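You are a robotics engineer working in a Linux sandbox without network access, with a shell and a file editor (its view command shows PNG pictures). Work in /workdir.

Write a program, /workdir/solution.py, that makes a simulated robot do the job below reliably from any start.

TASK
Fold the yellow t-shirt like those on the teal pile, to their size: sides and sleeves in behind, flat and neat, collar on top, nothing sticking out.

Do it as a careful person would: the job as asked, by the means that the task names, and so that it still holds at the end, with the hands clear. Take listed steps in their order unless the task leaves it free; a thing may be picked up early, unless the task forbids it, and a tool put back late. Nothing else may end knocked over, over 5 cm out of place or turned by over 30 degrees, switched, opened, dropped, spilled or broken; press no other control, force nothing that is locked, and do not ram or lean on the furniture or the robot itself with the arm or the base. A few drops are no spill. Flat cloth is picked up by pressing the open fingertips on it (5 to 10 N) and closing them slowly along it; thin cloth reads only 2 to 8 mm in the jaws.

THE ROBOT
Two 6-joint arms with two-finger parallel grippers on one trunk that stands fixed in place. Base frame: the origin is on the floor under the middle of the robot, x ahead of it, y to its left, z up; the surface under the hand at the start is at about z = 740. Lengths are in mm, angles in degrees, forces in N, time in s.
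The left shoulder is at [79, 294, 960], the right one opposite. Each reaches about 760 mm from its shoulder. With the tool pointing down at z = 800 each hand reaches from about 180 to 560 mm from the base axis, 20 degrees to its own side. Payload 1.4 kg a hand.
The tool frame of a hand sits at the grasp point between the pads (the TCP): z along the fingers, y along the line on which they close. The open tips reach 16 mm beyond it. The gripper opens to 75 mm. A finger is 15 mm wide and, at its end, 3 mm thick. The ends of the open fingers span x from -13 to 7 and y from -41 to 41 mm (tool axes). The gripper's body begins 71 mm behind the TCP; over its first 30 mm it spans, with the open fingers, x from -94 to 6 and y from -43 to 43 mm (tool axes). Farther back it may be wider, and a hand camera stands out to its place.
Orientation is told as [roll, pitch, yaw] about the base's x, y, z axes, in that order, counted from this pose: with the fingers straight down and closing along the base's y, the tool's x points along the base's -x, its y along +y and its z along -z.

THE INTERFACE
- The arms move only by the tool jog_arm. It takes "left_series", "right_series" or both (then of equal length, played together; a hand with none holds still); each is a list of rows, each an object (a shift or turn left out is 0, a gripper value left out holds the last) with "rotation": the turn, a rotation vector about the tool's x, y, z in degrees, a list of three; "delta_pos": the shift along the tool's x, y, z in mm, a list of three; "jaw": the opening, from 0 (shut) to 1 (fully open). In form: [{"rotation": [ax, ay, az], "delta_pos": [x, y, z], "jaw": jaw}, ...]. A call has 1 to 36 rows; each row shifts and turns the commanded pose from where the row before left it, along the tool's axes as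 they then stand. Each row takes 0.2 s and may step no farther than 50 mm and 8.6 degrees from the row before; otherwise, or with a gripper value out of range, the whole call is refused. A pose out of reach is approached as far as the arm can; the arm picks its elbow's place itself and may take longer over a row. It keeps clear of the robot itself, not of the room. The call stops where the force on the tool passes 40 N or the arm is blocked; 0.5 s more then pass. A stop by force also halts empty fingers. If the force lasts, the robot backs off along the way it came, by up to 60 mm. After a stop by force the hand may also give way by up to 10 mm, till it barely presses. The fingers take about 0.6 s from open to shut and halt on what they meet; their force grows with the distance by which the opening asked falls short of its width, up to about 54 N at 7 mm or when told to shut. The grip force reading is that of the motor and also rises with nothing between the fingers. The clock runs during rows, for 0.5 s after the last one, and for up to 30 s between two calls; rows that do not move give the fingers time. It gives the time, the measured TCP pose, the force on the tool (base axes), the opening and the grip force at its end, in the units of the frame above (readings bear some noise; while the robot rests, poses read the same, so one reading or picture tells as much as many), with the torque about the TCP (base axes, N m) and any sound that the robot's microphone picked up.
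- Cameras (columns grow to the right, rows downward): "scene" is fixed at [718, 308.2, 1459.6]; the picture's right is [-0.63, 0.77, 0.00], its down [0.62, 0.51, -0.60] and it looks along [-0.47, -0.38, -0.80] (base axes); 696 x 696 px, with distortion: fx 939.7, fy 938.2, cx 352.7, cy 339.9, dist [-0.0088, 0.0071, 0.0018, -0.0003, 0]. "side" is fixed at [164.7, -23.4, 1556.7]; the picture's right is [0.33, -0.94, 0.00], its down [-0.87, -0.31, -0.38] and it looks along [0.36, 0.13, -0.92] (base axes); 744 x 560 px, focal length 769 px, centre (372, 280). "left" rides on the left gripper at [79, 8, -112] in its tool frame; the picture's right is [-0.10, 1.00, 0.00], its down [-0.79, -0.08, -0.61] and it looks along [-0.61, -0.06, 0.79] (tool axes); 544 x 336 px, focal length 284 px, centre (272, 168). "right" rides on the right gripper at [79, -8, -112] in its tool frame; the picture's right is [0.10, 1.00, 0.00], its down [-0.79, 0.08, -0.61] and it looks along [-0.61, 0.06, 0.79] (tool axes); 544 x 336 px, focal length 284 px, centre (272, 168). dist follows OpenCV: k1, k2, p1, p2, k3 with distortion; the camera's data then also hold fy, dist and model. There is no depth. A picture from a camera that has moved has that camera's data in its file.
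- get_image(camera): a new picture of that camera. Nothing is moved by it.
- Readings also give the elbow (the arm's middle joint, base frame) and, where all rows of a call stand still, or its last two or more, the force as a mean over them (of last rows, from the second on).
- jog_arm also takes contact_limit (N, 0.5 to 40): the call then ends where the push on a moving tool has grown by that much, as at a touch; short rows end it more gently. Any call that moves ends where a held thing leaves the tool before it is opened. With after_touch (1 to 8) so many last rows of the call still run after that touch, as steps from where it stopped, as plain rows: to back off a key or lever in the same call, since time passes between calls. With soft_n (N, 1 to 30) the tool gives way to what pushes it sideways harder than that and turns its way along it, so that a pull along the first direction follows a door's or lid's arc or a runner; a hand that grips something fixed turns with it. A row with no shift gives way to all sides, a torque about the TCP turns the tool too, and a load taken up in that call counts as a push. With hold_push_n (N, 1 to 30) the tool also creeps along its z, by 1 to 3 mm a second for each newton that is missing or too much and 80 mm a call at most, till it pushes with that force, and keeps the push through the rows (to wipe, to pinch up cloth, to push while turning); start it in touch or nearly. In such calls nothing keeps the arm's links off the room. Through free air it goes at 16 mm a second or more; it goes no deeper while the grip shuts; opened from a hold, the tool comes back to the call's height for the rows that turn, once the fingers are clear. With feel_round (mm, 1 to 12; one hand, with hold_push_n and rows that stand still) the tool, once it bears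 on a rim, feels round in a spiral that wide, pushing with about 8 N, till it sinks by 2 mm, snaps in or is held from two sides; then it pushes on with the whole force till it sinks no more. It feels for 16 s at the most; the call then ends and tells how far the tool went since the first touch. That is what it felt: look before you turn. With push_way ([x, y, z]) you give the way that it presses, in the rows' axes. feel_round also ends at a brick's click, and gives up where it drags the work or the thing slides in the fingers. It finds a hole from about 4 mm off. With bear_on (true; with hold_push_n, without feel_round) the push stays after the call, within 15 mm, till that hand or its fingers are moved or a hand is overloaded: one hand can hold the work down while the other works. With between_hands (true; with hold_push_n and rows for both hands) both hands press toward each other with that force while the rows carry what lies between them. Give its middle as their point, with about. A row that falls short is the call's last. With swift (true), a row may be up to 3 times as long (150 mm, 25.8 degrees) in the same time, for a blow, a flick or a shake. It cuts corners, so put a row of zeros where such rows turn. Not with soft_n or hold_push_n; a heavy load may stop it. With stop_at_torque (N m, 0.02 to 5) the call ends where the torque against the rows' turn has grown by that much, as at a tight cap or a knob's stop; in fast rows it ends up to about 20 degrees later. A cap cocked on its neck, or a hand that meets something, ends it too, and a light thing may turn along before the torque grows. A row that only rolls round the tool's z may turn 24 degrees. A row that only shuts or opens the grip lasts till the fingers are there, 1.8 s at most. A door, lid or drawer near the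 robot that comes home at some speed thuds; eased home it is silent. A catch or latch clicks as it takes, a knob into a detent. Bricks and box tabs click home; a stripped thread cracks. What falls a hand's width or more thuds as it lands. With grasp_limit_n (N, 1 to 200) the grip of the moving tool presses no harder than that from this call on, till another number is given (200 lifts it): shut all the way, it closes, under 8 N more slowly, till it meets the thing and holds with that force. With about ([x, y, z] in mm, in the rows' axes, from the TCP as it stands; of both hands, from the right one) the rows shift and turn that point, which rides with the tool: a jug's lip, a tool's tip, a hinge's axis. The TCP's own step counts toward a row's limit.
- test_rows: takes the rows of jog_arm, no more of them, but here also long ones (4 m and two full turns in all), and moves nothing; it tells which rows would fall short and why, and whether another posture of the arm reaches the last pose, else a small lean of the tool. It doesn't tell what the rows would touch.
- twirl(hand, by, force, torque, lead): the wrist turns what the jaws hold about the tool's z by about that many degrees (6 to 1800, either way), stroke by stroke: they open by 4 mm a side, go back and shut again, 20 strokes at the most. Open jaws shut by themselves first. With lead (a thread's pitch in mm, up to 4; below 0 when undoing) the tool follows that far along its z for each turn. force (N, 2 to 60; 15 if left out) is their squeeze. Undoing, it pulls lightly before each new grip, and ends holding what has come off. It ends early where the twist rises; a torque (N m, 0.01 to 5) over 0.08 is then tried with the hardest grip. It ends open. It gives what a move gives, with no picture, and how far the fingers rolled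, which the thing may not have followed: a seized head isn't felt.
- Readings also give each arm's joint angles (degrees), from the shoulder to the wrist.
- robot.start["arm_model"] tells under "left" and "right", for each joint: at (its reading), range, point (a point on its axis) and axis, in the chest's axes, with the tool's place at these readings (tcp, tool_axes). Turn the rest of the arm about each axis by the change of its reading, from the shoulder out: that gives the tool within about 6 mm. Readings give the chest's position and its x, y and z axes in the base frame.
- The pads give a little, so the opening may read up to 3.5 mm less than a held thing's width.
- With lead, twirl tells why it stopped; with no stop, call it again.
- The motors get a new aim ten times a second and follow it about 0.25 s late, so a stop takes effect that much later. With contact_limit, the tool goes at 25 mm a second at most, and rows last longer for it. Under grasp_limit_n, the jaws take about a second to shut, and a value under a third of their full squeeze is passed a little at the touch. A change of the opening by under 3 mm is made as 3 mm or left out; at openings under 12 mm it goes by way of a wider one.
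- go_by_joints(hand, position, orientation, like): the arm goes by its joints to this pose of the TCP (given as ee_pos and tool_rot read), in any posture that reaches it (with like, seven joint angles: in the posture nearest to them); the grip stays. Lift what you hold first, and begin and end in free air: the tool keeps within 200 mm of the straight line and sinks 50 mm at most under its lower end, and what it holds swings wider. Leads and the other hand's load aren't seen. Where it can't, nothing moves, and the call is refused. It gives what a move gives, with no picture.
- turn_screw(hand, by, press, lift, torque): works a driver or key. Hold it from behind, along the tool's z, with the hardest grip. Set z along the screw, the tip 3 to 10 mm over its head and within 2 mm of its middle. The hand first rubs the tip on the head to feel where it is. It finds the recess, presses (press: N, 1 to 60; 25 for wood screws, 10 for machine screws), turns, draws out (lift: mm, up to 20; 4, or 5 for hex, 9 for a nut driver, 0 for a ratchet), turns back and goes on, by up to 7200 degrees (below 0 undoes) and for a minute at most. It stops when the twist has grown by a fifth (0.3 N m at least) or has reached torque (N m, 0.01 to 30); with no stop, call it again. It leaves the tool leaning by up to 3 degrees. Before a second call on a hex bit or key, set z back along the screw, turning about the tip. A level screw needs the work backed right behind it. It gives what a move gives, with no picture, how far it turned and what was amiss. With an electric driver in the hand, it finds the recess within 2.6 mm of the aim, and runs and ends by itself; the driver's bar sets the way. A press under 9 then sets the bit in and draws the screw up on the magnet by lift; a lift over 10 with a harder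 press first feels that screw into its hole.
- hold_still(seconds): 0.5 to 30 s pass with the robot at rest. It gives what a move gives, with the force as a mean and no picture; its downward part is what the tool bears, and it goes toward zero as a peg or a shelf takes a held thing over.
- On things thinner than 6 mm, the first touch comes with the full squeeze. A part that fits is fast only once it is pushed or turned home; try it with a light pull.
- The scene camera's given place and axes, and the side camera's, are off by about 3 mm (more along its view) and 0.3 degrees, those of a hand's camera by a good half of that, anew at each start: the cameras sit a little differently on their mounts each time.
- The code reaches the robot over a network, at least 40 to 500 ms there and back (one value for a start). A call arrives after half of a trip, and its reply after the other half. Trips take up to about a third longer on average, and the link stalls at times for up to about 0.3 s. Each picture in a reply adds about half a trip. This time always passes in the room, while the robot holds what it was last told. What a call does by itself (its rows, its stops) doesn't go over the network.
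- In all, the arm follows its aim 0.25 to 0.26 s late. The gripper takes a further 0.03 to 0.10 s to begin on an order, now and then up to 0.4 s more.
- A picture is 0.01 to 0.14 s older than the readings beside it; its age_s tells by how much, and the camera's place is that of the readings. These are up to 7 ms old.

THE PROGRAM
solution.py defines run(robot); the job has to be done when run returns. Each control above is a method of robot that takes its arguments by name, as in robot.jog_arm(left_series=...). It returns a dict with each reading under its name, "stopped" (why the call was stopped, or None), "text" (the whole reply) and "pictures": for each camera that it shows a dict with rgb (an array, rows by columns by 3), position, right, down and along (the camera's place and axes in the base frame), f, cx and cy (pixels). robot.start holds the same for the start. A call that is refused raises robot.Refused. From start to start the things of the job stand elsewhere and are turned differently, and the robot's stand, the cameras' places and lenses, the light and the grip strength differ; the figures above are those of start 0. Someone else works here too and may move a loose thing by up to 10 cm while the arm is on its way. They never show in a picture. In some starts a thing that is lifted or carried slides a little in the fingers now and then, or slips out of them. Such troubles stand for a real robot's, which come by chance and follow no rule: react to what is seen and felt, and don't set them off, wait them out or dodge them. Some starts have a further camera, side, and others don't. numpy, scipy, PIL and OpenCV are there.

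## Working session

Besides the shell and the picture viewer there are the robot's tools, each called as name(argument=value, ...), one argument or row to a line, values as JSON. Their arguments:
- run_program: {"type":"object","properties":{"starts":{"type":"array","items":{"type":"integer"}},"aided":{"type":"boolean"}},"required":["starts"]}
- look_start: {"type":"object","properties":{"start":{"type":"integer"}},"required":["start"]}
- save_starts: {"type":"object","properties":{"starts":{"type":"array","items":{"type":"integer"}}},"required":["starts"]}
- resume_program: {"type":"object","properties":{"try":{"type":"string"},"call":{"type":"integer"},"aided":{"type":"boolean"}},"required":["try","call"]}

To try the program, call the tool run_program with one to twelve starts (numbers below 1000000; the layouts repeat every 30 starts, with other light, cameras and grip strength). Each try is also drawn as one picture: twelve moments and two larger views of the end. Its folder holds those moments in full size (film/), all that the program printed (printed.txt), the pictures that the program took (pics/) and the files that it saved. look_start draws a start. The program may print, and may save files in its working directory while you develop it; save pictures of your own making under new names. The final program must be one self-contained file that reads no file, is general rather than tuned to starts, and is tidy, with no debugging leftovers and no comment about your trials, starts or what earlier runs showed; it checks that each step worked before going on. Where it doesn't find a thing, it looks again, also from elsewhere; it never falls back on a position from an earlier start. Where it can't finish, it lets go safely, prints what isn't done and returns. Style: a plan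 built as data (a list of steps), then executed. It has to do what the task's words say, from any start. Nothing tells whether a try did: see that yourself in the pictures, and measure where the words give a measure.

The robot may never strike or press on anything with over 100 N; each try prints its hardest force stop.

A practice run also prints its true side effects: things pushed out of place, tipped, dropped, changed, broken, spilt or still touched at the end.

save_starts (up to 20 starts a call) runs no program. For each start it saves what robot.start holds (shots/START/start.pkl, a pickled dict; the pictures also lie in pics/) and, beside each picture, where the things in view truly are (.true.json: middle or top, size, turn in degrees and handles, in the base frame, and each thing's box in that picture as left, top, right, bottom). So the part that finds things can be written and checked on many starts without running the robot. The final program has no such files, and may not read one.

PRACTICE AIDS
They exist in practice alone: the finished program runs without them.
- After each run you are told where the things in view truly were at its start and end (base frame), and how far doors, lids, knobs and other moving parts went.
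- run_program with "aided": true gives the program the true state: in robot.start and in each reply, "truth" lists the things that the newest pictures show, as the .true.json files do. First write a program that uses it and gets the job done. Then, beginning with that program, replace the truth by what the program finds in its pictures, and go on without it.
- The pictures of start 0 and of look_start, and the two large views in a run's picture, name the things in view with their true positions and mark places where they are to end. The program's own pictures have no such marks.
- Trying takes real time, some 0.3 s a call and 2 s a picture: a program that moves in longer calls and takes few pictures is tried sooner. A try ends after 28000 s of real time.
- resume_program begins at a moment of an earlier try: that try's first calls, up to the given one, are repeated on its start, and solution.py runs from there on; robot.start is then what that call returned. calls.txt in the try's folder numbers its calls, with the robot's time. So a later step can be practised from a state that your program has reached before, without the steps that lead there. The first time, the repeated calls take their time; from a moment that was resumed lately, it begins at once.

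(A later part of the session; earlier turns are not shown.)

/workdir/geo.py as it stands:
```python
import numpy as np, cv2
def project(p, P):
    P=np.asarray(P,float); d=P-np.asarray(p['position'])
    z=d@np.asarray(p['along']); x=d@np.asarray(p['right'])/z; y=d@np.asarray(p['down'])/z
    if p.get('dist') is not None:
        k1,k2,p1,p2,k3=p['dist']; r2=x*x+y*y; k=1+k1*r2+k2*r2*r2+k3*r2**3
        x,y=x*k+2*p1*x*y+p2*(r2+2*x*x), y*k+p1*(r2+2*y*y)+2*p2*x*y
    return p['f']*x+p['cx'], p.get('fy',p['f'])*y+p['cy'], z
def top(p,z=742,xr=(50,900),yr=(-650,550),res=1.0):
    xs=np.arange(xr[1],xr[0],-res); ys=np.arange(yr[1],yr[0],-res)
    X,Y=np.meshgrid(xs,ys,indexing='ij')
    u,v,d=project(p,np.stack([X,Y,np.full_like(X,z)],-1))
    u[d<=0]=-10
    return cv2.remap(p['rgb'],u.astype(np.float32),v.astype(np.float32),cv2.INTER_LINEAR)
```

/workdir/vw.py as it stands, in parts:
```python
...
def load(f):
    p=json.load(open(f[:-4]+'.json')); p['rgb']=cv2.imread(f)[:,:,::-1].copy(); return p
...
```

View /workdir/view/z.png

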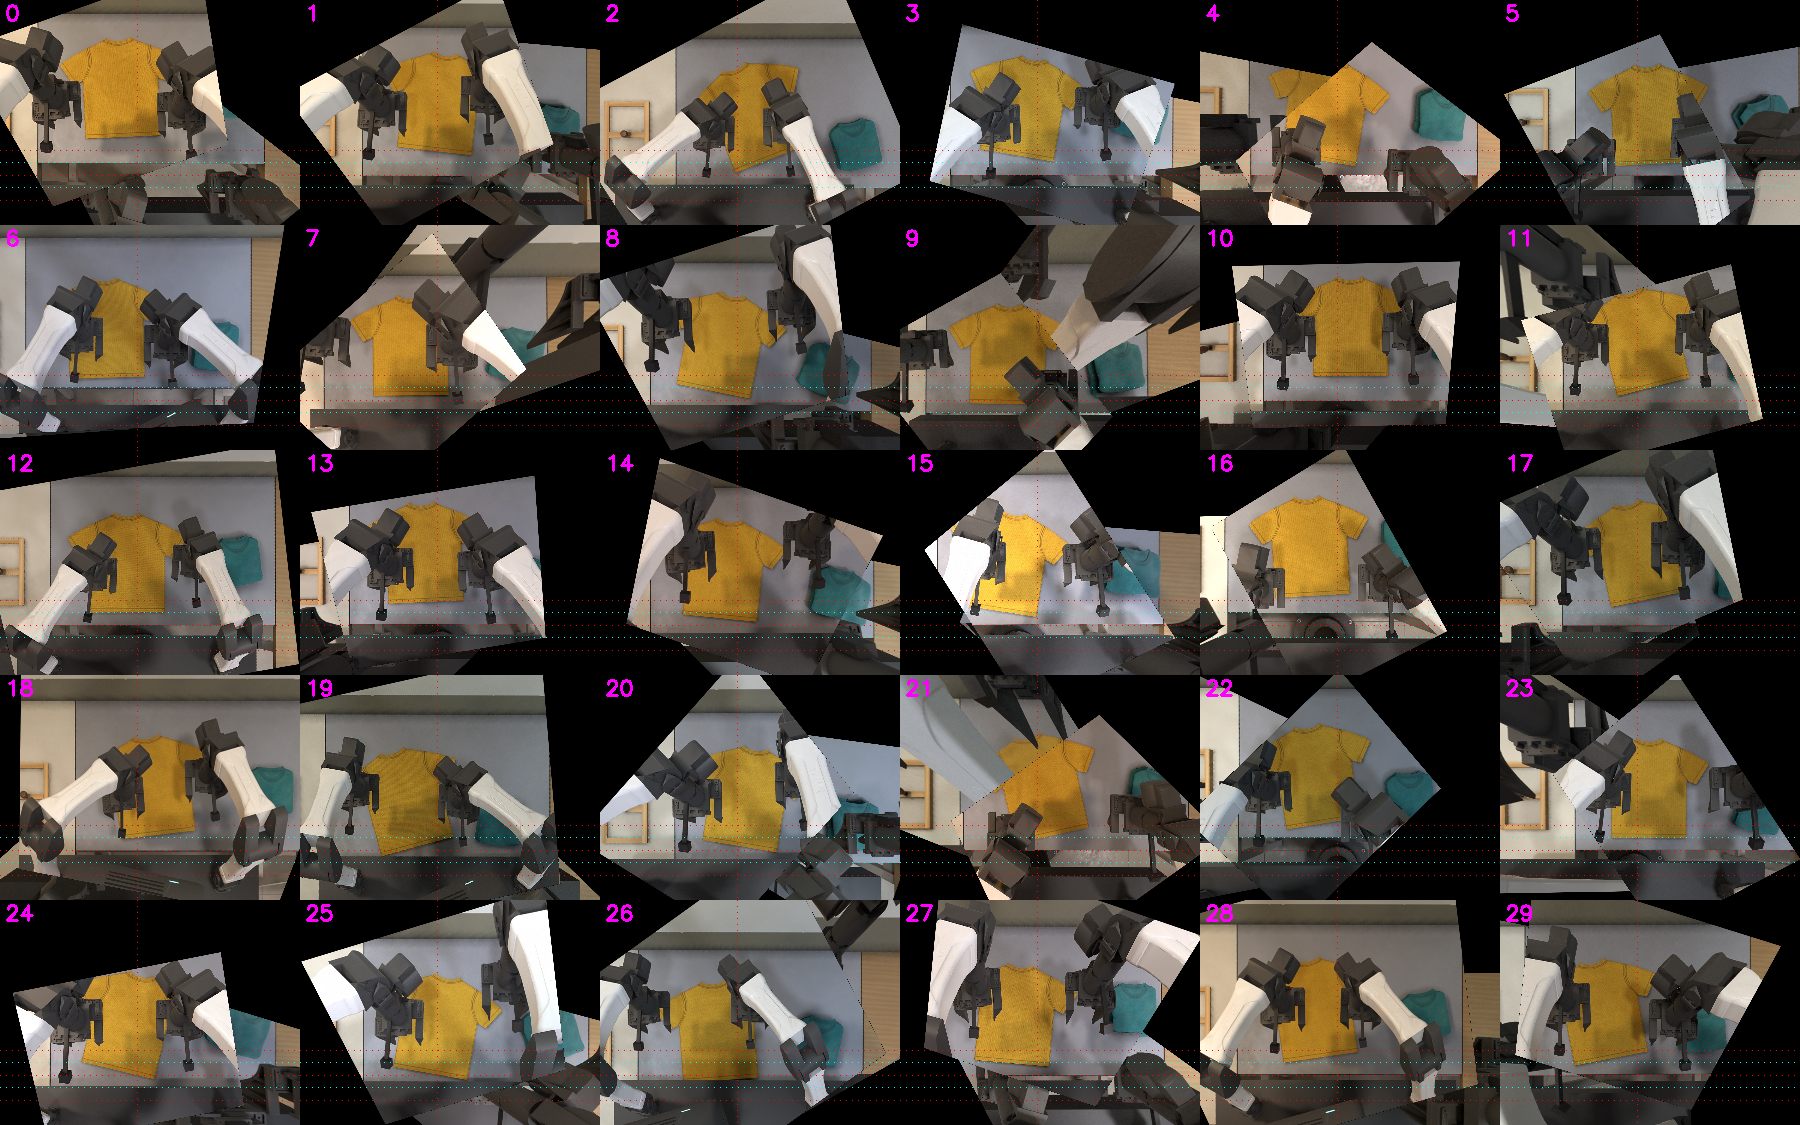

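```bash
cd /workdir; cat > tmpl.py <<'E'
import pickle,json,glob,numpy as np,cv2
from geo import *
def truth(i):
    for f in glob.glob(f'shots/{i}/pics/*.true.json'):
        for t in json.load(open(f))['things']:
            if 'yellow' in t['name']: return t
def frame(t):
    c=np.array(t['own_corners'])[:,:2]; o=(c[0]+c[1])/2; v=(c[1]-c[0])+(c[2]-c[3]); v/=np.linalg.norm(v); return o,np.array([v[1],-v[0]]),v
if __name__=='__main__':
    import vw
    res=0.5
    S,T=np.meshgrid(np.arange(430,-30,-res),np.arange(270,-270,-res),indexing='ij')
    out=[]
    for p,t in [(vw.load('runs/005_start12/pics/004_side.png'),truth(12)),(pickle.load(open('shots/16/start.pkl','rb'))['pictures']['side'],truth(16))]:
        o,u,v=frame(t); P=o+S[...,None]*u+T[...,None]*v
        a,b,_=project(p,np.dstack([P,np.full_like(S,743)]))
        im=cv2.remap(p['rgb'],a.astype('f'),b.astype('f'),cv2.INTER_CUBIC)
        f=im.astype(float); y=(f[...,0]-f[...,2])/(f.sum(2)+10)
        m=(y>0.22).astype(np.uint8)
        c=max(cv2.findContours(m,cv2.RETR_EXTERNAL,cv2.CHAIN_APPROX_NONE)[0],key=cv2.contourArea)
        ap=cv2.approxPolyDP(c,2.5,True)[:,0]
        print([(round(430-q[1]*res),round(270-q[0]*res)) for q in ap])
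        print([(np.round((np.array(q[:2])-o)@u,1),np.round((np.array(q[:2])-o)@v,1)) for q in t['own_corners']+[t['neck'],t['centre']]])
        out.append(im)
    cv2.imwrite('view/z.png',np.hstack(out)[:,:,::-1])
E
python3 tmpl.py
```

```text
[(300, -234), (308, -225), (336, -175), (357, -134), (382, -71), (390, -58), (397, -50), (390, -40), (385, -26), (382, -4), (386, 28), (396, 50), (386, 63), (350, 146), (306, 227), (296, 236), (290, 234), (217, 188), (218, 178), (222, 170), (223, 166), (230, 152), (226, 149), (2, 149), (0, 141), (-1, 82), (0, 80), (-1, 78), (0, 71), (-1, 64), (-1, 30), (0, 24), (-1, 23), (0, 16), (-1, 14), (-1, -36), (0, -40), (-1, -41), (0, -51), (-1, -50), (0, -58), (-1, -60), (-1, -90), (0, -94), (-1, -96), (0, -104), (-1, -143), (0, -150), (46, -150), (50, -151), (56, -150), (60, -151), (66, -150), (68, -151), (76, -150), (78, -151), (86, -150), (87, -151), (98, -151), (106, -150), (108, -151), (118, -151), (124, -150), (128, -151), (135, -150), (138, -151), (155, -150), (157, -151), (164, -150), (167, -151), (175, -150), (177, -151), (194, -150), (197, -151), (204, -150), (206, -151), (215, -150), (216, -151), (223, -150), (228, -152), (230, -154), (216, -184), (217, -188), (258, -214), (260, -216), (262, -216), (266, -220), (280, -228), (282, -230), (293, -236)]
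[(np.float64(-0.1), np.float64(-150.5)), (np.float64(0.1), np.float64(150.5)), (np.float64(306.4), np.float64(230.3)), (np.float64(306.6), np.float64(-230.7)), (np.float64(385.5), np.float64(-0.0)), (np.float64(205.5), np.float64(-0.3))]
[(298, 238), (294, 239), (216, 190), (217, 182), (230, 156), (228, 154), (196, 152), (120, 153), (117, 148), (116, 118), (110, 110), (106, 108), (86, 111), (0, 114), (0, -147), (168, -147), (228, -149), (229, -150), (214, -182), (214, -186), (225, -193), (226, -192), (234, -199), (292, -234), (296, -234), (304, -227), (328, -186), (348, -148), (382, -66), (388, -56), (396, -48), (388, -34), (382, -8), (384, 26), (389, 40), (396, 48), (396, 52), (389, 60), (382, 73), (354, 140), (334, 182), (306, 230)]
[(np.float64(0.1), np.float64(-150.8)), (np.float64(-0.1), np.float64(150.8)), (np.float64(306.1), np.float64(229.8)), (np.float64(305.9), np.float64(-230.0)), (np.float64(385.7), np.float64(-0.3)), (np.float64(205.3), np.float64(-0.6))]
```

save_starts(
  starts=[42,72,102,132,162,192,222,252],
)

```text
shots/42: start.pkl, pics/000_scene.true.json, pics/000_right.true.json, pics/000_left.true.json, pics/000_side.true.json
shots/72: start.pkl, pics/000_scene.true.json, pics/000_right.true.json, pics/000_left.true.json, pics/000_side.true.json
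shots/102: start.pkl, pics/000_scene.true.json, pics/000_right.true.json, pics/000_left.true.json, pics/000_side.true.json
shots/132: start.pkl, pics/000_scene.true.json, pics/000_right.true.json, pics/000_left.true.json, pics/000_side.true.json
shots/162: start.pkl, pics/000_scene.true.json, pics/000_right.true.json, pics/000_left.true.json, pics/000_side.true.json
shots/192: start.pkl, pics/000_scene.true.json, pics/000_right.true.json, pics/000_left.true.json, pics/000_side.true.json
shots/222: start.pkl, pics/000_scene.true.json, pics/000_right.true.json, pics/000_left.true.json, pics/000_side.true.json
shots/252: start.pkl, pics/000_scene.true.json, pics/000_right.true.json, pics/000_left.true.json, pics/000_side.true.json
```

```bash
cd /workdir; cat > lib1.py <<'E'
import time, pickle
import numpy as np, cv2
from scipy.spatial.transform import Rotation as Rot
R0=np.diag([-1.,1,-1]); UP=np.array([0,0,1.]); TZ=740.; TIP=np.array([0,0,16.])
SG={'left':1,'right':-1}
def rpy(r,p,y): return Rot.from_euler('xyz',[r,p,y],degrees=True).as_matrix()@R0
def rot(ax,deg): return Rot.from_rotvec(np.asarray(ax,float)/np.linalg.norm(ax)*deg,degrees=True).as_matrix()
def unit(v): v=np.asarray(v,float); return v/np.linalg.norm(v)
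def project(p, P):
    d=np.asarray(P,float)-np.asarray(p['position'])
    z=d@np.asarray(p['along']); x=d@np.asarray(p['right'])/z; y=d@np.asarray(p['down'])/z
    if p.get('dist') is not None:
        k1,k2,p1,p2,k3=p['dist']; r2=x*x+y*y; k=1+k1*r2+k2*r2*r2+k3*r2**3
        x,y=x*k+2*p1*x*y+p2*(r2+2*x*x), y*k+p1*(r2+2*y*y)+2*p2*x*y
    return p['f']*x+p['cx'], p.get('fy',p['f'])*y+p['cy'], z
def yellow(rgb):
    f=rgb.astype(np.float32); return (np.minimum(f[...,0],1.35*f[...,1])-f[...,2])/(f.sum(-1)+25)
class Bot:
    """positions are fingertip positions"""
    def __init__(s,robot):
        s.r=robot; s.last=robot.start; s.t0=time.time(); s.n=0
        s.R={h:rpy(*robot.start[h+'_tool_rot']) for h in SG}
        s.p={h:s.tip(h) for h in SG}
        s.truth=robot.start.get('truth')
    def tip(s,h): return np.array(s.last[h+'_ee_pos'],float)+rpy(*s.last[h+'_tool_rot'])@TIP
    def log(s,tag,hs):
        r=s.last
        for h in hs:
            print(f"[{s.n} {time.time()-s.t0:.0f}s t={r['time']:.1f}] {tag} {h[0]} cmd={np.round(s.p[h],1)} tip={np.round(s.tip(h),1)} rot={r[h+'_tool_rot']} F={r[h+'_wrist_force']} w={r[h+'_gripper_width']} g={r[h+'_grip_force']}",r['stopped'] or '',flush=True)
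        ex=[l for l in r['text'].split('\n') if not l.startswith(('left','right','time','chest'))]
        if ex and not r['stopped']: print('   ',ex)
    def path(s,paths,tag='',**kw):
        n=len(next(iter(paths.values())))
        for a in range(0,n,36):
            args={}
            for h,ps in paths.items():
                rows=[]
                for p,R,j in ps[a:a+36]:
                    d=(p-R@TIP)-(s.p[h]-s.R[h]@TIP)
                    row={'delta_pos':[float(v) for v in s.R[h].T@d],'rotation':[float(v) for v in Rot.from_matrix(s.R[h].T@R).as_rotvec(degrees=True)]}
                    if j is not None: row['jaw']=float(j)/75
                    rows.append(row); s.p[h]=np.array(p,float); s.R[h]=R
                args[h+'_series']=rows
            s.last=s.r.jog_arm(**args,**kw); s.n+=1; s.log(tag,paths)
        return s.last
    def via(s,ways,step=44,jaw=None,tag='',rest=0,**kw):
        n=len(next(iter(ways.values()))); ps={h:[] for h in ways}; cur={h:(s.p[h],s.R[h]) for h in ways}
        for i in range(n):
            m=1; tg={h:(np.array(w[i][0],float),cur[h][1] if w[i][1] is None else w[i][1]) for h,w in ways.items()}
            for h,(p,R) in tg.items():
                m=max(m,int(np.ceil(np.linalg.norm(p-cur[h][0])/step)),int(np.ceil(np.degrees(Rot.from_matrix(cur[h][1].T@R).magnitude())/8.3)))
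            for h,(p,R) in tg.items():
                p0,Ra=cur[h]; v=Rot.from_matrix(Ra.T@R).as_rotvec()
                ps[h]+=[(p0+(p-p0)*k/m, Ra@Rot.from_rotvec(v*k/m).as_matrix(),jaw) for k in range(1,m+1)]
            cur=tg
        for h in ps: ps[h]+=[ps[h][-1]]*rest
        return s.path(ps,tag,**kw)
    def move(s,tg,**kw): return s.via({h:[v] for h,v in tg.items()},**kw)
    def still(s,hs,n,jaw=None,tag='',**kw): return s.path({h:[(s.p[h],s.R[h],jaw)]*n for h in hs},tag,**kw)
    def pic(s,cam):
        r=s.r.get_image(camera=cam); s.n+=1
        if r.get('truth'):
            s.truth=r['truth']
            for t in r['truth']:
                if 'yellow' in t['name']: print(f"[{s.n}] pic {cam}",{k:t[k] for k in t if k not in('name','box','corners')},flush=True)
        return r['pictures'][cam]
    def park(s,hs):
        s.via({h:[(np.r_[s.p[h][:2],max(s.p[h][2],830)],None),([260,SG[h]*480,930],rpy(0,0,SG[h]*30))] for h in hs},tag='park')
        for h in hs:
            if abs(s.tip(h)[2]-s.p[h][2])>4: s.p[h][2]=s.tip(h)[2]
    def shirt(s):
        t=[t for t in s.truth if 'yellow' in t['name']][0]
        c=np.array(t['own_corners'])[:,:2]; o=(c[0]+c[1])/2; v=unit((c[1]-c[0])+(c[2]-c[3]))
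        return np.r_[o,TZ],np.array([v[1],-v[0],0]),np.r_[v,0]
    def edge(s,h,e,n):
        """outward offset of the cloth's edge from the tip; e along the edge (away from robot), n outward"""
        p=s.pic(h); tip=s.tip(h); o=np.r_[tip[:2],TZ+3]
        A,B=np.meshgrid(np.arange(-16,-3,1.),np.arange(-40,40,.5),indexing='ij')
        u,v,_=project(p,o+A[...,None]*e+B[...,None]*n)
        y=cv2.remap(yellow(p['rgb']),u.astype('f'),v.astype('f'),cv2.INTER_LINEAR)>0.2
        last=np.array([B[0][np.nonzero(r)[0][-1]] if r.any() else np.nan for r in y])
        print('edge',last); return np.nanmedian(last)
    def grab(s,h,G,e,n,R,opening=28,inset=16,push=7,keep=1.0,pics=True):
        """G: point of the edge. inner finger face `inset` inside the edge."""
        c=G+n*(opening/2-inset)
        s.via({h:[(np.r_[c[:2],TZ+60],R),(np.r_[c[:2],TZ+12],R)]},jaw=opening,tag='hover',step=40)
        off=s.edge(h,e,n); d=off+opening/2-inset
        if not np.isfinite(d): d=0
        d=np.clip(d,-15,15)
        s.move({h:(s.p[h]+n*d-UP*(s.tip(h)[2]-TZ-6),None)},tag='aim %.1f'%d)
        pw=[float(x) for x in R.T@-UP]
        s.still([h],4,tag='press',hold_push_n=push,push_way=pw)
        t0=s.tip(h); off=s.edge(h,e,n); print('inset is',off+opening/2)
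        k=int(opening//4); p0=s.p[h].copy()
        ps=[(p0-n*keep*(opening-4)/2*min(1,i/(k-1)),R,opening*(1-i/k)) for i in range(1,k+1)]
        s.path({h:ps+[ps[-1]]},tag='pinch',hold_push_n=push,push_way=pw)
        s.p[h][2]=s.tip(h)[2]-8
        if pics: s.pic(h)
        return off+opening/2
def tool(e,f):
    e=unit(e); f=unit(f-e*(f@e)); x=-e; return np.c_[x,np.cross(f,x),f]
def arc(b,h,u,n0,travel,e0,roll=30,tilt1=0,pw=1.4,top=0.92,zend=12,ds=0,N=12,tilt0=0):
    """carry the pinch over the fold; u the fold's direction, n0 outward, travel the way across"""
    p0=b.tip(h); z0=p0[2]; base=b.p[h].copy(); r=travel/2; out=[]
    sg=np.sign(np.cross(u,n0)[2])
    for i in range(1,N+1):
        th=np.pi*i/N; c,sn=np.cos(th),np.sin(th); k=(abs(c)**pw+abs(sn)**pw)**(-1/pw)
        w=r*k*c; z=r*top*k*sn+zend*i/N
        e=rot(u,sg*np.degrees(th))@e0
        f=rot(e,sg*roll*min(1,1.5*i/N))@-UP
        R=tool(e,f); R=R@rot([0,1,0],-(tilt0+(tilt1-tilt0)*i/N))
        out.append((np.r_[(base+n0*(w-r)+u*ds*i/N)[:2],z0+z],R))
    return out
E
cat > e2.py <<'E'
VAR={}
def hem(b,h,fr,S=22,**k):
    o,u,v=fr; n=v*SG[h]; G=o+S*u+150*n
    b.grab(h,G,u,n,tool(u,-UP),k['opening'],k['inset'])
    t=(b.tip(h)-o)@n
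    b.via({h:arc(b,h,u,n,2*(150-90)-2*k['eat'],u,roll=k['roll'],N=8,ds=k.get('ds',0))},tag='arc',step=20)
    b.pic(h)
    b.still([h],2,jaw=24,tag='open')
    b.move({h:(b.p[h]+UP*40-n*25,None)},tag='off')
def sleeve(b,h,fr,A=0.3,**k):
    o,u,v=fr; n=v*SG[h]; a=o+215*u+186*n; c=o+295*u+237*n; e=unit(c-a); m=np.cross(UP,e)*SG[h]; G=a+(c-a)*A
    b.grab(h,G,e,m,tool(e,-UP),k['opening'],k['inset'])
    t=(G-o)@n
    b.via({h:arc(b,h,u,n,2*(t-90)-2*k['eat'],e,roll=0,tilt1=22,N=12)},tag='arc',step=25)
    b.pic(h)
    b.still([h],2,jaw=24,tag='open')
    b.move({h:(b.p[h]+UP*40-n*25,None)},tag='off')
def run(robot):
    b=Bot(robot); k=VAR[round(robot.start['left_ee_pos'][1])]; print(k)
    b.park(SG); b.pic('side'); fr=b.shirt()
    if k['order']=='hs':
        hem(b,'left',fr,**k); b.park(['left']); b.pic('side')
        t=[t for t in b.truth if 'yellow' in t['name']][0]; o,u,v=fr
        sh=np.r_[t['own_corners'][2][:2],TZ]-(o+306*u+230*v)
        sleeve(b,'left',(o+sh,u,v),**k)
    else:
        sleeve(b,'left',fr,**k)
    b.park(['left']); b.pic('side'); b.pic('scene')
E
python3 - <<'E'
import pickle
V={42:dict(order='hs',opening=28,inset=16,roll=30,eat=6,A=0.5),72:dict(order='s',opening=28,inset=16,roll=30,eat=6,A=0.25),102:dict(order='s',opening=36,inset=24,roll=30,eat=8,A=0.6)}
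d={round(pickle.load(open(f'/workdir/shots/{i}/start.pkl','rb'))['left_ee_pos'][1]):v for i,v in V.items()}
print(d)
open('/workdir/solution.py','w').write(open('/workdir/lib1.py').read()+open('/workdir/e2.py').read().replace('VAR={}','VAR=%r'%d))
E
python3 - <<'E'
import sys; sys.path.insert(0,'/workdir')
from lib1 import *
R=tool(np.array([1.,0,0]),-UP); print(R, (R@rot([0,1,0],-20))[:,2], rot([1,0,0],30)@-UP)
E
```

```text
{147: {'order': 's', 'opening': 28, 'inset': 16, 'roll': 30, 'eat': 6, 'A': 0.25}, 184: {'order': 's', 'opening': 36, 'inset': 24, 'roll': 30, 'eat': 8, 'A': 0.6}}
[[-1.  0. -0.]
 [-0.  1. -0.]
 [-0.  0. -1.]] [ 0.34202014  0.         -0.93969262] [ 0.         0.5       -0.8660254]
```

```bash
cd /workdir; cat > mk.py <<'E'
import pickle,sys
def mk(files,V):
    d={round(float(pickle.load(open(f'/workdir/shots/{i}/start.pkl','rb'))['pictures']['scene']['position'][0]),1):v for i,v in V.items()}
    assert len(d)==len(V)
    open('/workdir/solution.py','w').write('\n'.join(open('/workdir/'+f).read() for f in files).replace('VAR={}','VAR=%r'%d))
E
sed -i "s/VAR\[round(robot.start\['left_ee_pos'\]\[1\])\]/VAR[round(float(robot.start['pictures']['scene']['position'][0]),1)]/" e2.py
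python3 - <<'E'
import sys; sys.path.insert(0,'/workdir')
from mk import mk
mk(['lib1.py','e2.py'],{42:dict(order='hs',opening=28,inset=16,roll=30,eat=6,A=0.5),72:dict(order='s',opening=28,inset=16,roll=30,eat=6,A=0.25),102:dict(order='s',opening=36,inset=24,roll=30,eat=8,A=0.6)})
E
```

```text
(no output)
```

run_program(
  starts=[42,72,102],
  aided=true,
)

```text
start 42: the program ran to its end; ended at 64 s after 29 calls; force stops 0; side effects: none; picture: runs/007_start42/film.png
truly, at the start (base frame, mm): yellow t-shirt middle [458.0, 43.0, 742.0], its own corners (two of the hem, then the upper outer ends) [[253.0, -108.0, 742.0], [252.0, 193.0, 742.0], [558.0, 274.0, 743.0], [560.0, -187.0, 743.0]], the middle of its top edge [638.0, 44.0, 742.0], 100% lying open; folded teal t-shirt middle [454.0, -393.0, 770.0], turned -81.0 degrees; folded teal t-shirt middle [459.0, -384.0, 750.0], turned -83.0 degrees
truly, at the end (base frame, mm): yellow t-shirt middle [450.0, 5.0, 745.0], its own corners (two of the hem, then the upper outer ends) [[245.0, -106.0, 742.0], [263.0, 64.0, 756.0], [494.0, -8.0, 769.0], [549.0, -196.0, 742.0]], the middle of its top edge [630.0, 34.0, 742.0], 77% lying open; glazed lid middle [414.0, 545.0, 758.0], turned 0.0 degrees; folded teal t-shirt middle [454.0, -393.0, 770.0], turned -81.0 degrees; folded teal t-shirt middle [459.0, -384.0, 750.0], turned -83.0 degrees; short divider middle [414.0, 725.0, 770.0], turned 0.0 degrees; divider rack middle [414.0, 725.0, 753.0], turned -90.0 degrees; short divider middle [414.0, 757.0, 770.0], turned 0.0 degrees
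d=[463.2 231.6 752. ] tip=[462.  229.8 755.5] rot=[-0.5, -0.2, 32.4] F=[-6.6, 2.1, 1.9] w=27.7 g=0.0 
[17] pic left {'centre': [451.0, 37.0, 744.0], 'top_z': 765.0, 'own_corners': [[248.0, -102.0, 742.0], [260.0, 67.0, 756.0], [513.0, 252.0, 742.0], [554.0, -184.0, 742.0]], 'lies_open': 0.92, 'neck': [633.0, 47.0, 742.0]}
edge [-19.5 -19.  -19.  -18.5 -18.  -17.5 -17.5 -17.  -16.5 -16.5 -16.  -15.5
 -15.5]
[18 86s t=34.5] aim -15.0 l cmd=[471.3 219.  742.5] tip=[469.6 217.8 743. ] rot=[-0.4, 0.1, 32.4] F=[-5.0, 0.9, 2.7] w=27.7 g=0.0 
[19 93s t=36.3] press l cmd=[471.3 219.  742.5] tip=[470.4 217.5 741.4] rot=[-0.4, 0.1, 32.4] F=[-2.6, 0.0, 5.4] w=27.7 g=0.0 
[20] pic left {'centre': [451.0, 37.0, 744.0], 'top_z': 765.0, 'own_corners': [[248.0, -102.0, 742.0], [260.0, 67.0, 756.0], [514.0, 249.0, 742.0], [554.0, -184.0, 742.0]], 'lies_open': 0.92, 'neck': [633.0, 46.0, 742.0]}
edge [-8.5 -8.5 -8.  -8.  -7.5 -7.  -7.  -6.5 -6.  -6.  -5.5 -5.  -4.5]
inset is 7.0
[21 124s t=44.4] pinch l cmd=[477.8 208.9 742.5] tip=[476.4 209.7 740.7] rot=[-0.7, 0.5, 32.8] F=[-4.3, 2.5, 8.6] w=1.4 g=24.1 
[22] pic left {'centre': [451.0, 37.0, 744.0], 'top_z': 765.0, 'own_corners': [[248.0, -102.0, 742.0], [260.0, 67.0, 756.0], [510.0, 247.0, 750.0], [554.0, -184.0, 742.0]], 'lies_open': 0.92, 'neck': [633.0, 47.0, 742.0]}
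[23 149s t=50.5] arc l cmd=[478.7 -22.1 752.7] tip=[483.8 -23.3 747.2] rot=[0.1, -23.5, -31.8] F=[-5.7, 4.3, 2.3] w=1.4 g=24.4 
[24] pic left {'centre': [452.0, 12.0, 746.0], 'top_z': 783.0, 'own_corners': [[250.0, -104.0, 742.0], [262.0, 64.0, 756.0], [497.0, -3.0, 766.0], [555.0, -185.0, 741.0]], 'lies_open': 0.75, 'neck': [633.0, 45.0, 742.0]}
[25 178s t=57.3] open l cmd=[478.7 -22.1 752.7] tip=[484.4 -24.2 747.8] rot=[0.1, -23.5, -31.8] F=[-1.4, 1.4, 1.9] w=24.5 g=0.1 
[26 183s t=58.7] off l cmd=[478.8 -47.1 792.7] tip=[476.9 -47.6 779.8] rot=[-0.3, -22.2, -32.3] F=[-7.1, 7.6, 0.5] w=24.5 g=0.0 
[27 185s t=62.7] park l cmd=[260. 480. 930.] tip=[257.8 476.1 911.9] rot=[-0.5, -0.4, 29.9] F=[-3.1, -2.7, -2.0] w=24.5 g=0.0 
[28] pic side {'centre': [450.0, 5.0, 745.0], 'top_z': 778.0, 'own_corners': [[245.0, -106.0, 742.0], [263.0, 64.0, 756.0], [494.0, -8.0, 769.0], [549.0, -196.0, 742.0]], 'lies_open': 0.77, 'neck': [630.0, 34.0, 742.0]}
[29] pic scene {'centre': [450.0, 5.0, 745.0], 'top_z': 778.0, 'own_corners': [[245.0, -106.0, 742.0], [263.0, 64.0, 756.0], [494.0, -8.0, 769.0], [549.0, -196.0, 742.0]], 'lies_open': 0.77, 'neck': [630.0, 34.0, 742.0]}

start 72: the program ran to its end; ended at 22 s after 16 calls; force stops 0; side effects: none; picture: runs/007_start72/film.png
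truly, at the start (base frame, mm): yellow t-shirt middle [458.0, 43.0, 742.0], its own corners (two of the hem, then the upper outer ends) [[253.0, -108.0, 742.0], [252.0, 193.0, 742.0], [558.0, 274.0, 743.0], [560.0, -187.0, 743.0]], the middle of its top edge [638.0, 44.0, 742.0], 100% lying open; folded teal t-shirt middle [454.0, -393.0, 770.0], turned -81.0 degrees; folded teal t-shirt middle [459.0, -384.0, 750.0], turned -83.0 degrees
truly, at the end (base frame, mm): yellow t-shirt middle [464.0, 19.0, 745.0], its own corners (two of the hem, then the upper outer ends) [[261.0, -106.0, 742.0], [261.0, 109.0, 747.0], [513.0, 70.0, 764.0], [563.0, -186.0, 742.0]], the middle of its top edge [641.0, 44.0, 742.0], 81% lying open; glazed lid middle [414.0, 545.0, 758.0], turned 0.0 degrees; folded teal t-shirt middle [454.0, -393.0, 770.0], turned -81.0 degrees; folded teal t-shirt middle [459.0, -384.0, 750.0], turned -83.0 degrees
: [638.0, 44.0, 742.0]}
[3 4s t=5.6] hover l cmd=[487.8 240.5 752. ] tip=[488.8 239.9 756.8] rot=[-0.5, -0.1, 32.5] F=[-4.8, 2.2, 1.7] w=27.8 g=0.1 
[4] pic left {'centre': [458.0, 43.0, 742.0], 'top_z': 748.0, 'own_corners': [[253.0, -108.0, 742.0], [252.0, 193.0, 742.0], [558.0, 274.0, 743.0], [560.0, -187.0, 743.0]], 'lies_open': 1.0, 'neck': [638.0, 44.0, 742.0]}
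edge [0. 0. 0. 0. 0. 0. 0. 0. 0. 0. 0. 0. 0.]
[5 6s t=6.7] aim -2.0 l cmd=[488.9 238.8 741.2] tip=[488.8 238.7 744.9] rot=[-0.4, 0.1, 32.5] F=[0.3, 1.0, 1.9] w=27.8 g=0.0 
[6 13s t=8.1] press l cmd=[488.9 238.8 741.2] tip=[489.5 238.8 741.6] rot=[-0.5, -0.1, 32.5] F=[-0.4, 0.9, 3.7] w=27.6 g=0.1 
[7] pic left {'centre': [458.0, 43.0, 742.0], 'top_z': 748.0, 'own_corners': [[253.0, -108.0, 742.0], [252.0, 193.0, 742.0], [558.0, 274.0, 743.0], [560.0, -187.0, 743.0]], 'lies_open': 1.0, 'neck': [638.0, 44.0, 742.0]}
edge [0.5 0.5 0.5 0.5 0.5 0.5 1.  0.5 0.5 1.  0.5 1.  1. ]
inset is 14.5
[8 29s t=11.0] pinch l cmd=[495.4 228.7 741.2] tip=[494.9 230.8 740.6] rot=[-0.7, 0.1, 32.6] F=[-1.9, 1.6, 8.6] w=2.1 g=59.6 
[9] pic left {'centre': [457.0, 46.0, 742.0], 'top_z': 751.0, 'own_corners': [[255.0, -108.0, 742.0], [251.0, 193.0, 742.0], [548.0, 275.0, 745.0], [561.0, -183.0, 742.0]], 'lies_open': 1.0, 'neck': [636.0, 49.0, 742.0]}
[10 52s t=15.9] arc l cmd=[496.2  23.2 752.6] tip=[502.4  26.  750.3] rot=[0.2, -23.8, -31.5] F=[-5.4, 5.0, 2.9] w=1.8 g=58.6 
[11] pic left {'centre': [460.0, 17.0, 744.0], 'top_z': 771.0, 'own_corners': [[256.0, -107.0, 742.0], [258.0, 109.0, 747.0], [511.0, 63.0, 768.0], [561.0, -186.0, 742.0]], 'lies_open': 0.8, 'neck': [637.0, 45.0, 742.0]}
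[12 58s t=17.4] open l cmd=[496.2  23.2 752.6] tip=[501.9  24.1 749. ] rot=[-0.2, -23.7, -31.6] F=[-1.0, 1.1, 3.2] w=23.9 g=0.1 
[13 62s t=18.5] off l cmd=[496.3  -1.8 792.6] tip=[ 4.957e+02 -4.000e-01  7.798e+02] rot=[-0.3, -22.5, -32.4] F=[-5.2, 3.5, 0.3] w=23.9 g=0.0 
[14 66s t=21.9] park l cmd=[260. 480. 930.] tip=[258.7 476.4 913.7] rot=[-0.3, -0.1, 29.9] F=[-0.8, -0.2, -2.3] w=23.9 g=0.2 
[15] pic side {'centre': [464.0, 19.0, 745.0], 'top_z': 770.0, 'own_corners': [[261.0, -106.0, 742.0], [261.0, 109.0, 747.0], [513.0, 70.0, 764.0], [563.0, -186.0, 742.0]], 'lies_open': 0.81, 'neck': [641.0, 44.0, 742.0]}
[16] pic scene {'centre': [464.0, 19.0, 745.0], 'top_z': 770.0, 'own_corners': [[261.0, -106.0, 742.0], [261.0, 109.0, 747.0], [513.0, 70.0, 764.0], [563.0, -186.0, 742.0]], 'lies_open': 0.81, 'neck': [641.0, 44.0, 742.0]}

start 102: the program ran to its end; ended at 26 s after 16 calls; force stops 0; side effects: none; picture: runs/007_start102/film.png
truly, at the start (base frame, mm): yellow t-shirt middle [458.0, 43.0, 742.0], its own corners (two of the hem, then the upper outer ends) [[253.0, -108.0, 742.0], [252.0, 193.0, 742.0], [558.0, 274.0, 743.0], [560.0, -187.0, 743.0]], the middle of its top edge [638.0, 44.0, 742.0], 100% lying open; folded teal t-shirt middle [454.0, -393.0, 770.0], turned -81.0 degrees; folded teal t-shirt middle [459.0, -384.0, 750.0], turned -83.0 degrees; glazed lid middle [414.0, 545.0, 758.0], turned 0.0 degrees
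truly, at the end (base frame, mm): yellow t-shirt middle [466.0, 8.0, 744.0], its own corners (two of the hem, then the upper outer ends) [[259.0, -106.0, 742.0], [265.0, 90.0, 748.0], [558.0, -31.0, 754.0], [562.0, -193.0, 742.0]], the middle of its top edge [645.0, 34.0, 742.0], 78% lying open; glazed lid middle [414.0, 545.0, 758.0], turned 0.0 degrees; folded teal t-shirt middle [454.0, -393.0, 770.0], turned -81.0 degrees; folded teal t-shirt middle [459.0, -384.0, 750.0], turned -83.0 degrees; short divider middle [414.0, 725.0, 770.0], turned 0.0 degrees; divider rack middle [414.0, 725.0, 753.0], turned -90.0 degrees; short divider middle [414.0, 757.0, 770.0], turned 0.0 degrees
s_open': 1.0, 'neck': [638.0, 44.0, 742.0]}
[3 4s t=6.0] hover l cmd=[517.9 255.1 752. ] tip=[520.8 255.  757.4] rot=[-0.4, -0.2, 32.6] F=[-0.3, 0.5, 0.9] w=36.0 g=0.1 
[4] pic left {'centre': [458.0, 43.0, 742.0], 'top_z': 748.0, 'own_corners': [[253.0, -108.0, 742.0], [252.0, 193.0, 742.0], [558.0, 274.0, 743.0], [560.0, -187.0, 743.0]], 'lies_open': 1.0, 'neck': [638.0, 44.0, 742.0]}
edge [6. 6. 6. 6. 6. 6. 6. 6. 6. 6. 6. 6. 6.]
[5 6s t=7.2] aim 0.0 l cmd=[517.9 255.1 740.6] tip=[519.1 254.9 744.7] rot=[-0.3, 0.0, 32.6] F=[1.8, 0.3, 1.2] w=36.0 g=0.0 
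[6 12s t=8.8] press l cmd=[517.9 255.1 740.6] tip=[519.4 254.3 742. ] rot=[-0.3, 0.0, 32.5] F=[-0.9, 0.1, 4.2] w=36.0 g=0.2 
[7] pic left {'centre': [458.0, 43.0, 742.0], 'top_z': 748.0, 'own_corners': [[253.0, -108.0, 742.0], [252.0, 193.0, 742.0], [558.0, 274.0, 743.0], [560.0, -187.0, 743.0]], 'lies_open': 1.0, 'neck': [638.0, 44.0, 742.0]}
edge [5.5 5.5 6.  6.  6.  6.  6.  6.  6.  6.  6.  6.  6. ]
inset is 24.0
[8 31s t=12.4] pinch l cmd=[526.5 241.6 740.6] tip=[528.  243.7 740.7] rot=[-0.7, -0.2, 32.8] F=[-1.9, 1.5, 7.7] w=2.7 g=58.9 
[9] pic left {'centre': [458.0, 47.0, 742.0], 'top_z': 754.0, 'own_corners': [[256.0, -107.0, 742.0], [251.0, 194.0, 742.0], [553.0, 272.0, 749.0], [562.0, -182.0, 742.0]], 'lies_open': 1.0, 'neck': [637.0, 50.0, 742.0]}
[10 61s t=18.2] arc l cmd=[527.5   4.4 752.7] tip=[534.6   5.1 750.7] rot=[0.1, -23.7, -31.6] F=[-8.6, 4.7, 4.3] w=2.7 g=59.7 
[11] pic left {'centre': [466.0, 8.0, 745.0], 'top_z': 771.0, 'own_corners': [[258.0, -106.0, 742.0], [264.0, 90.0, 748.0], [567.0, -3.0, 769.0], [561.0, -193.0, 741.0]], 'lies_open': 0.77, 'neck': [645.0, 35.0, 742.0]}
[12 72s t=20.6] open l cmd=[527.5   4.4 752.7] tip=[536.7   5.9 753.1] rot=[0.3, -23.9, -31.1] F=[-0.1, -0.6, 0.8] w=23.7 g=0.0 
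[13 75s t=21.7] off l cmd=[527.6 -20.6 792.7] tip=[529.3 -19.6 777.9] rot=[-0.1, -22.4, -32.4] F=[-9.6, 6.6, 1.7] w=23.7 g=0.1 
[14 78s t=25.4] park l cmd=[260. 480. 930.] tip=[262.  477.9 912.1] rot=[-0.1, 0.1, 30.0] F=[-3.4, -3.7, -1.7] w=23.7 g=0.1 
[15] pic side {'centre': [466.0, 8.0, 744.0], 'top_z': 770.0, 'own_corners': [[259.0, -106.0, 742.0], [265.0, 90.0, 748.0], [558.0, -31.0, 754.0], [562.0, -193.0, 742.0]], 'lies_open': 0.78, 'neck': [645.0, 34.0, 742.0]}
[16] pic scene {'centre': [466.0, 8.0, 744.0], 'top_z': 770.0, 'own_corners': [[259.0, -106.0, 742.0], [265.0, 90.0, 748.0], [558.0, -31.0, 754.0], [562.0, -193.0, 742.0]], 'lies_open': 0.78, 'neck': [645.0, 34.0, 742.0]}
```

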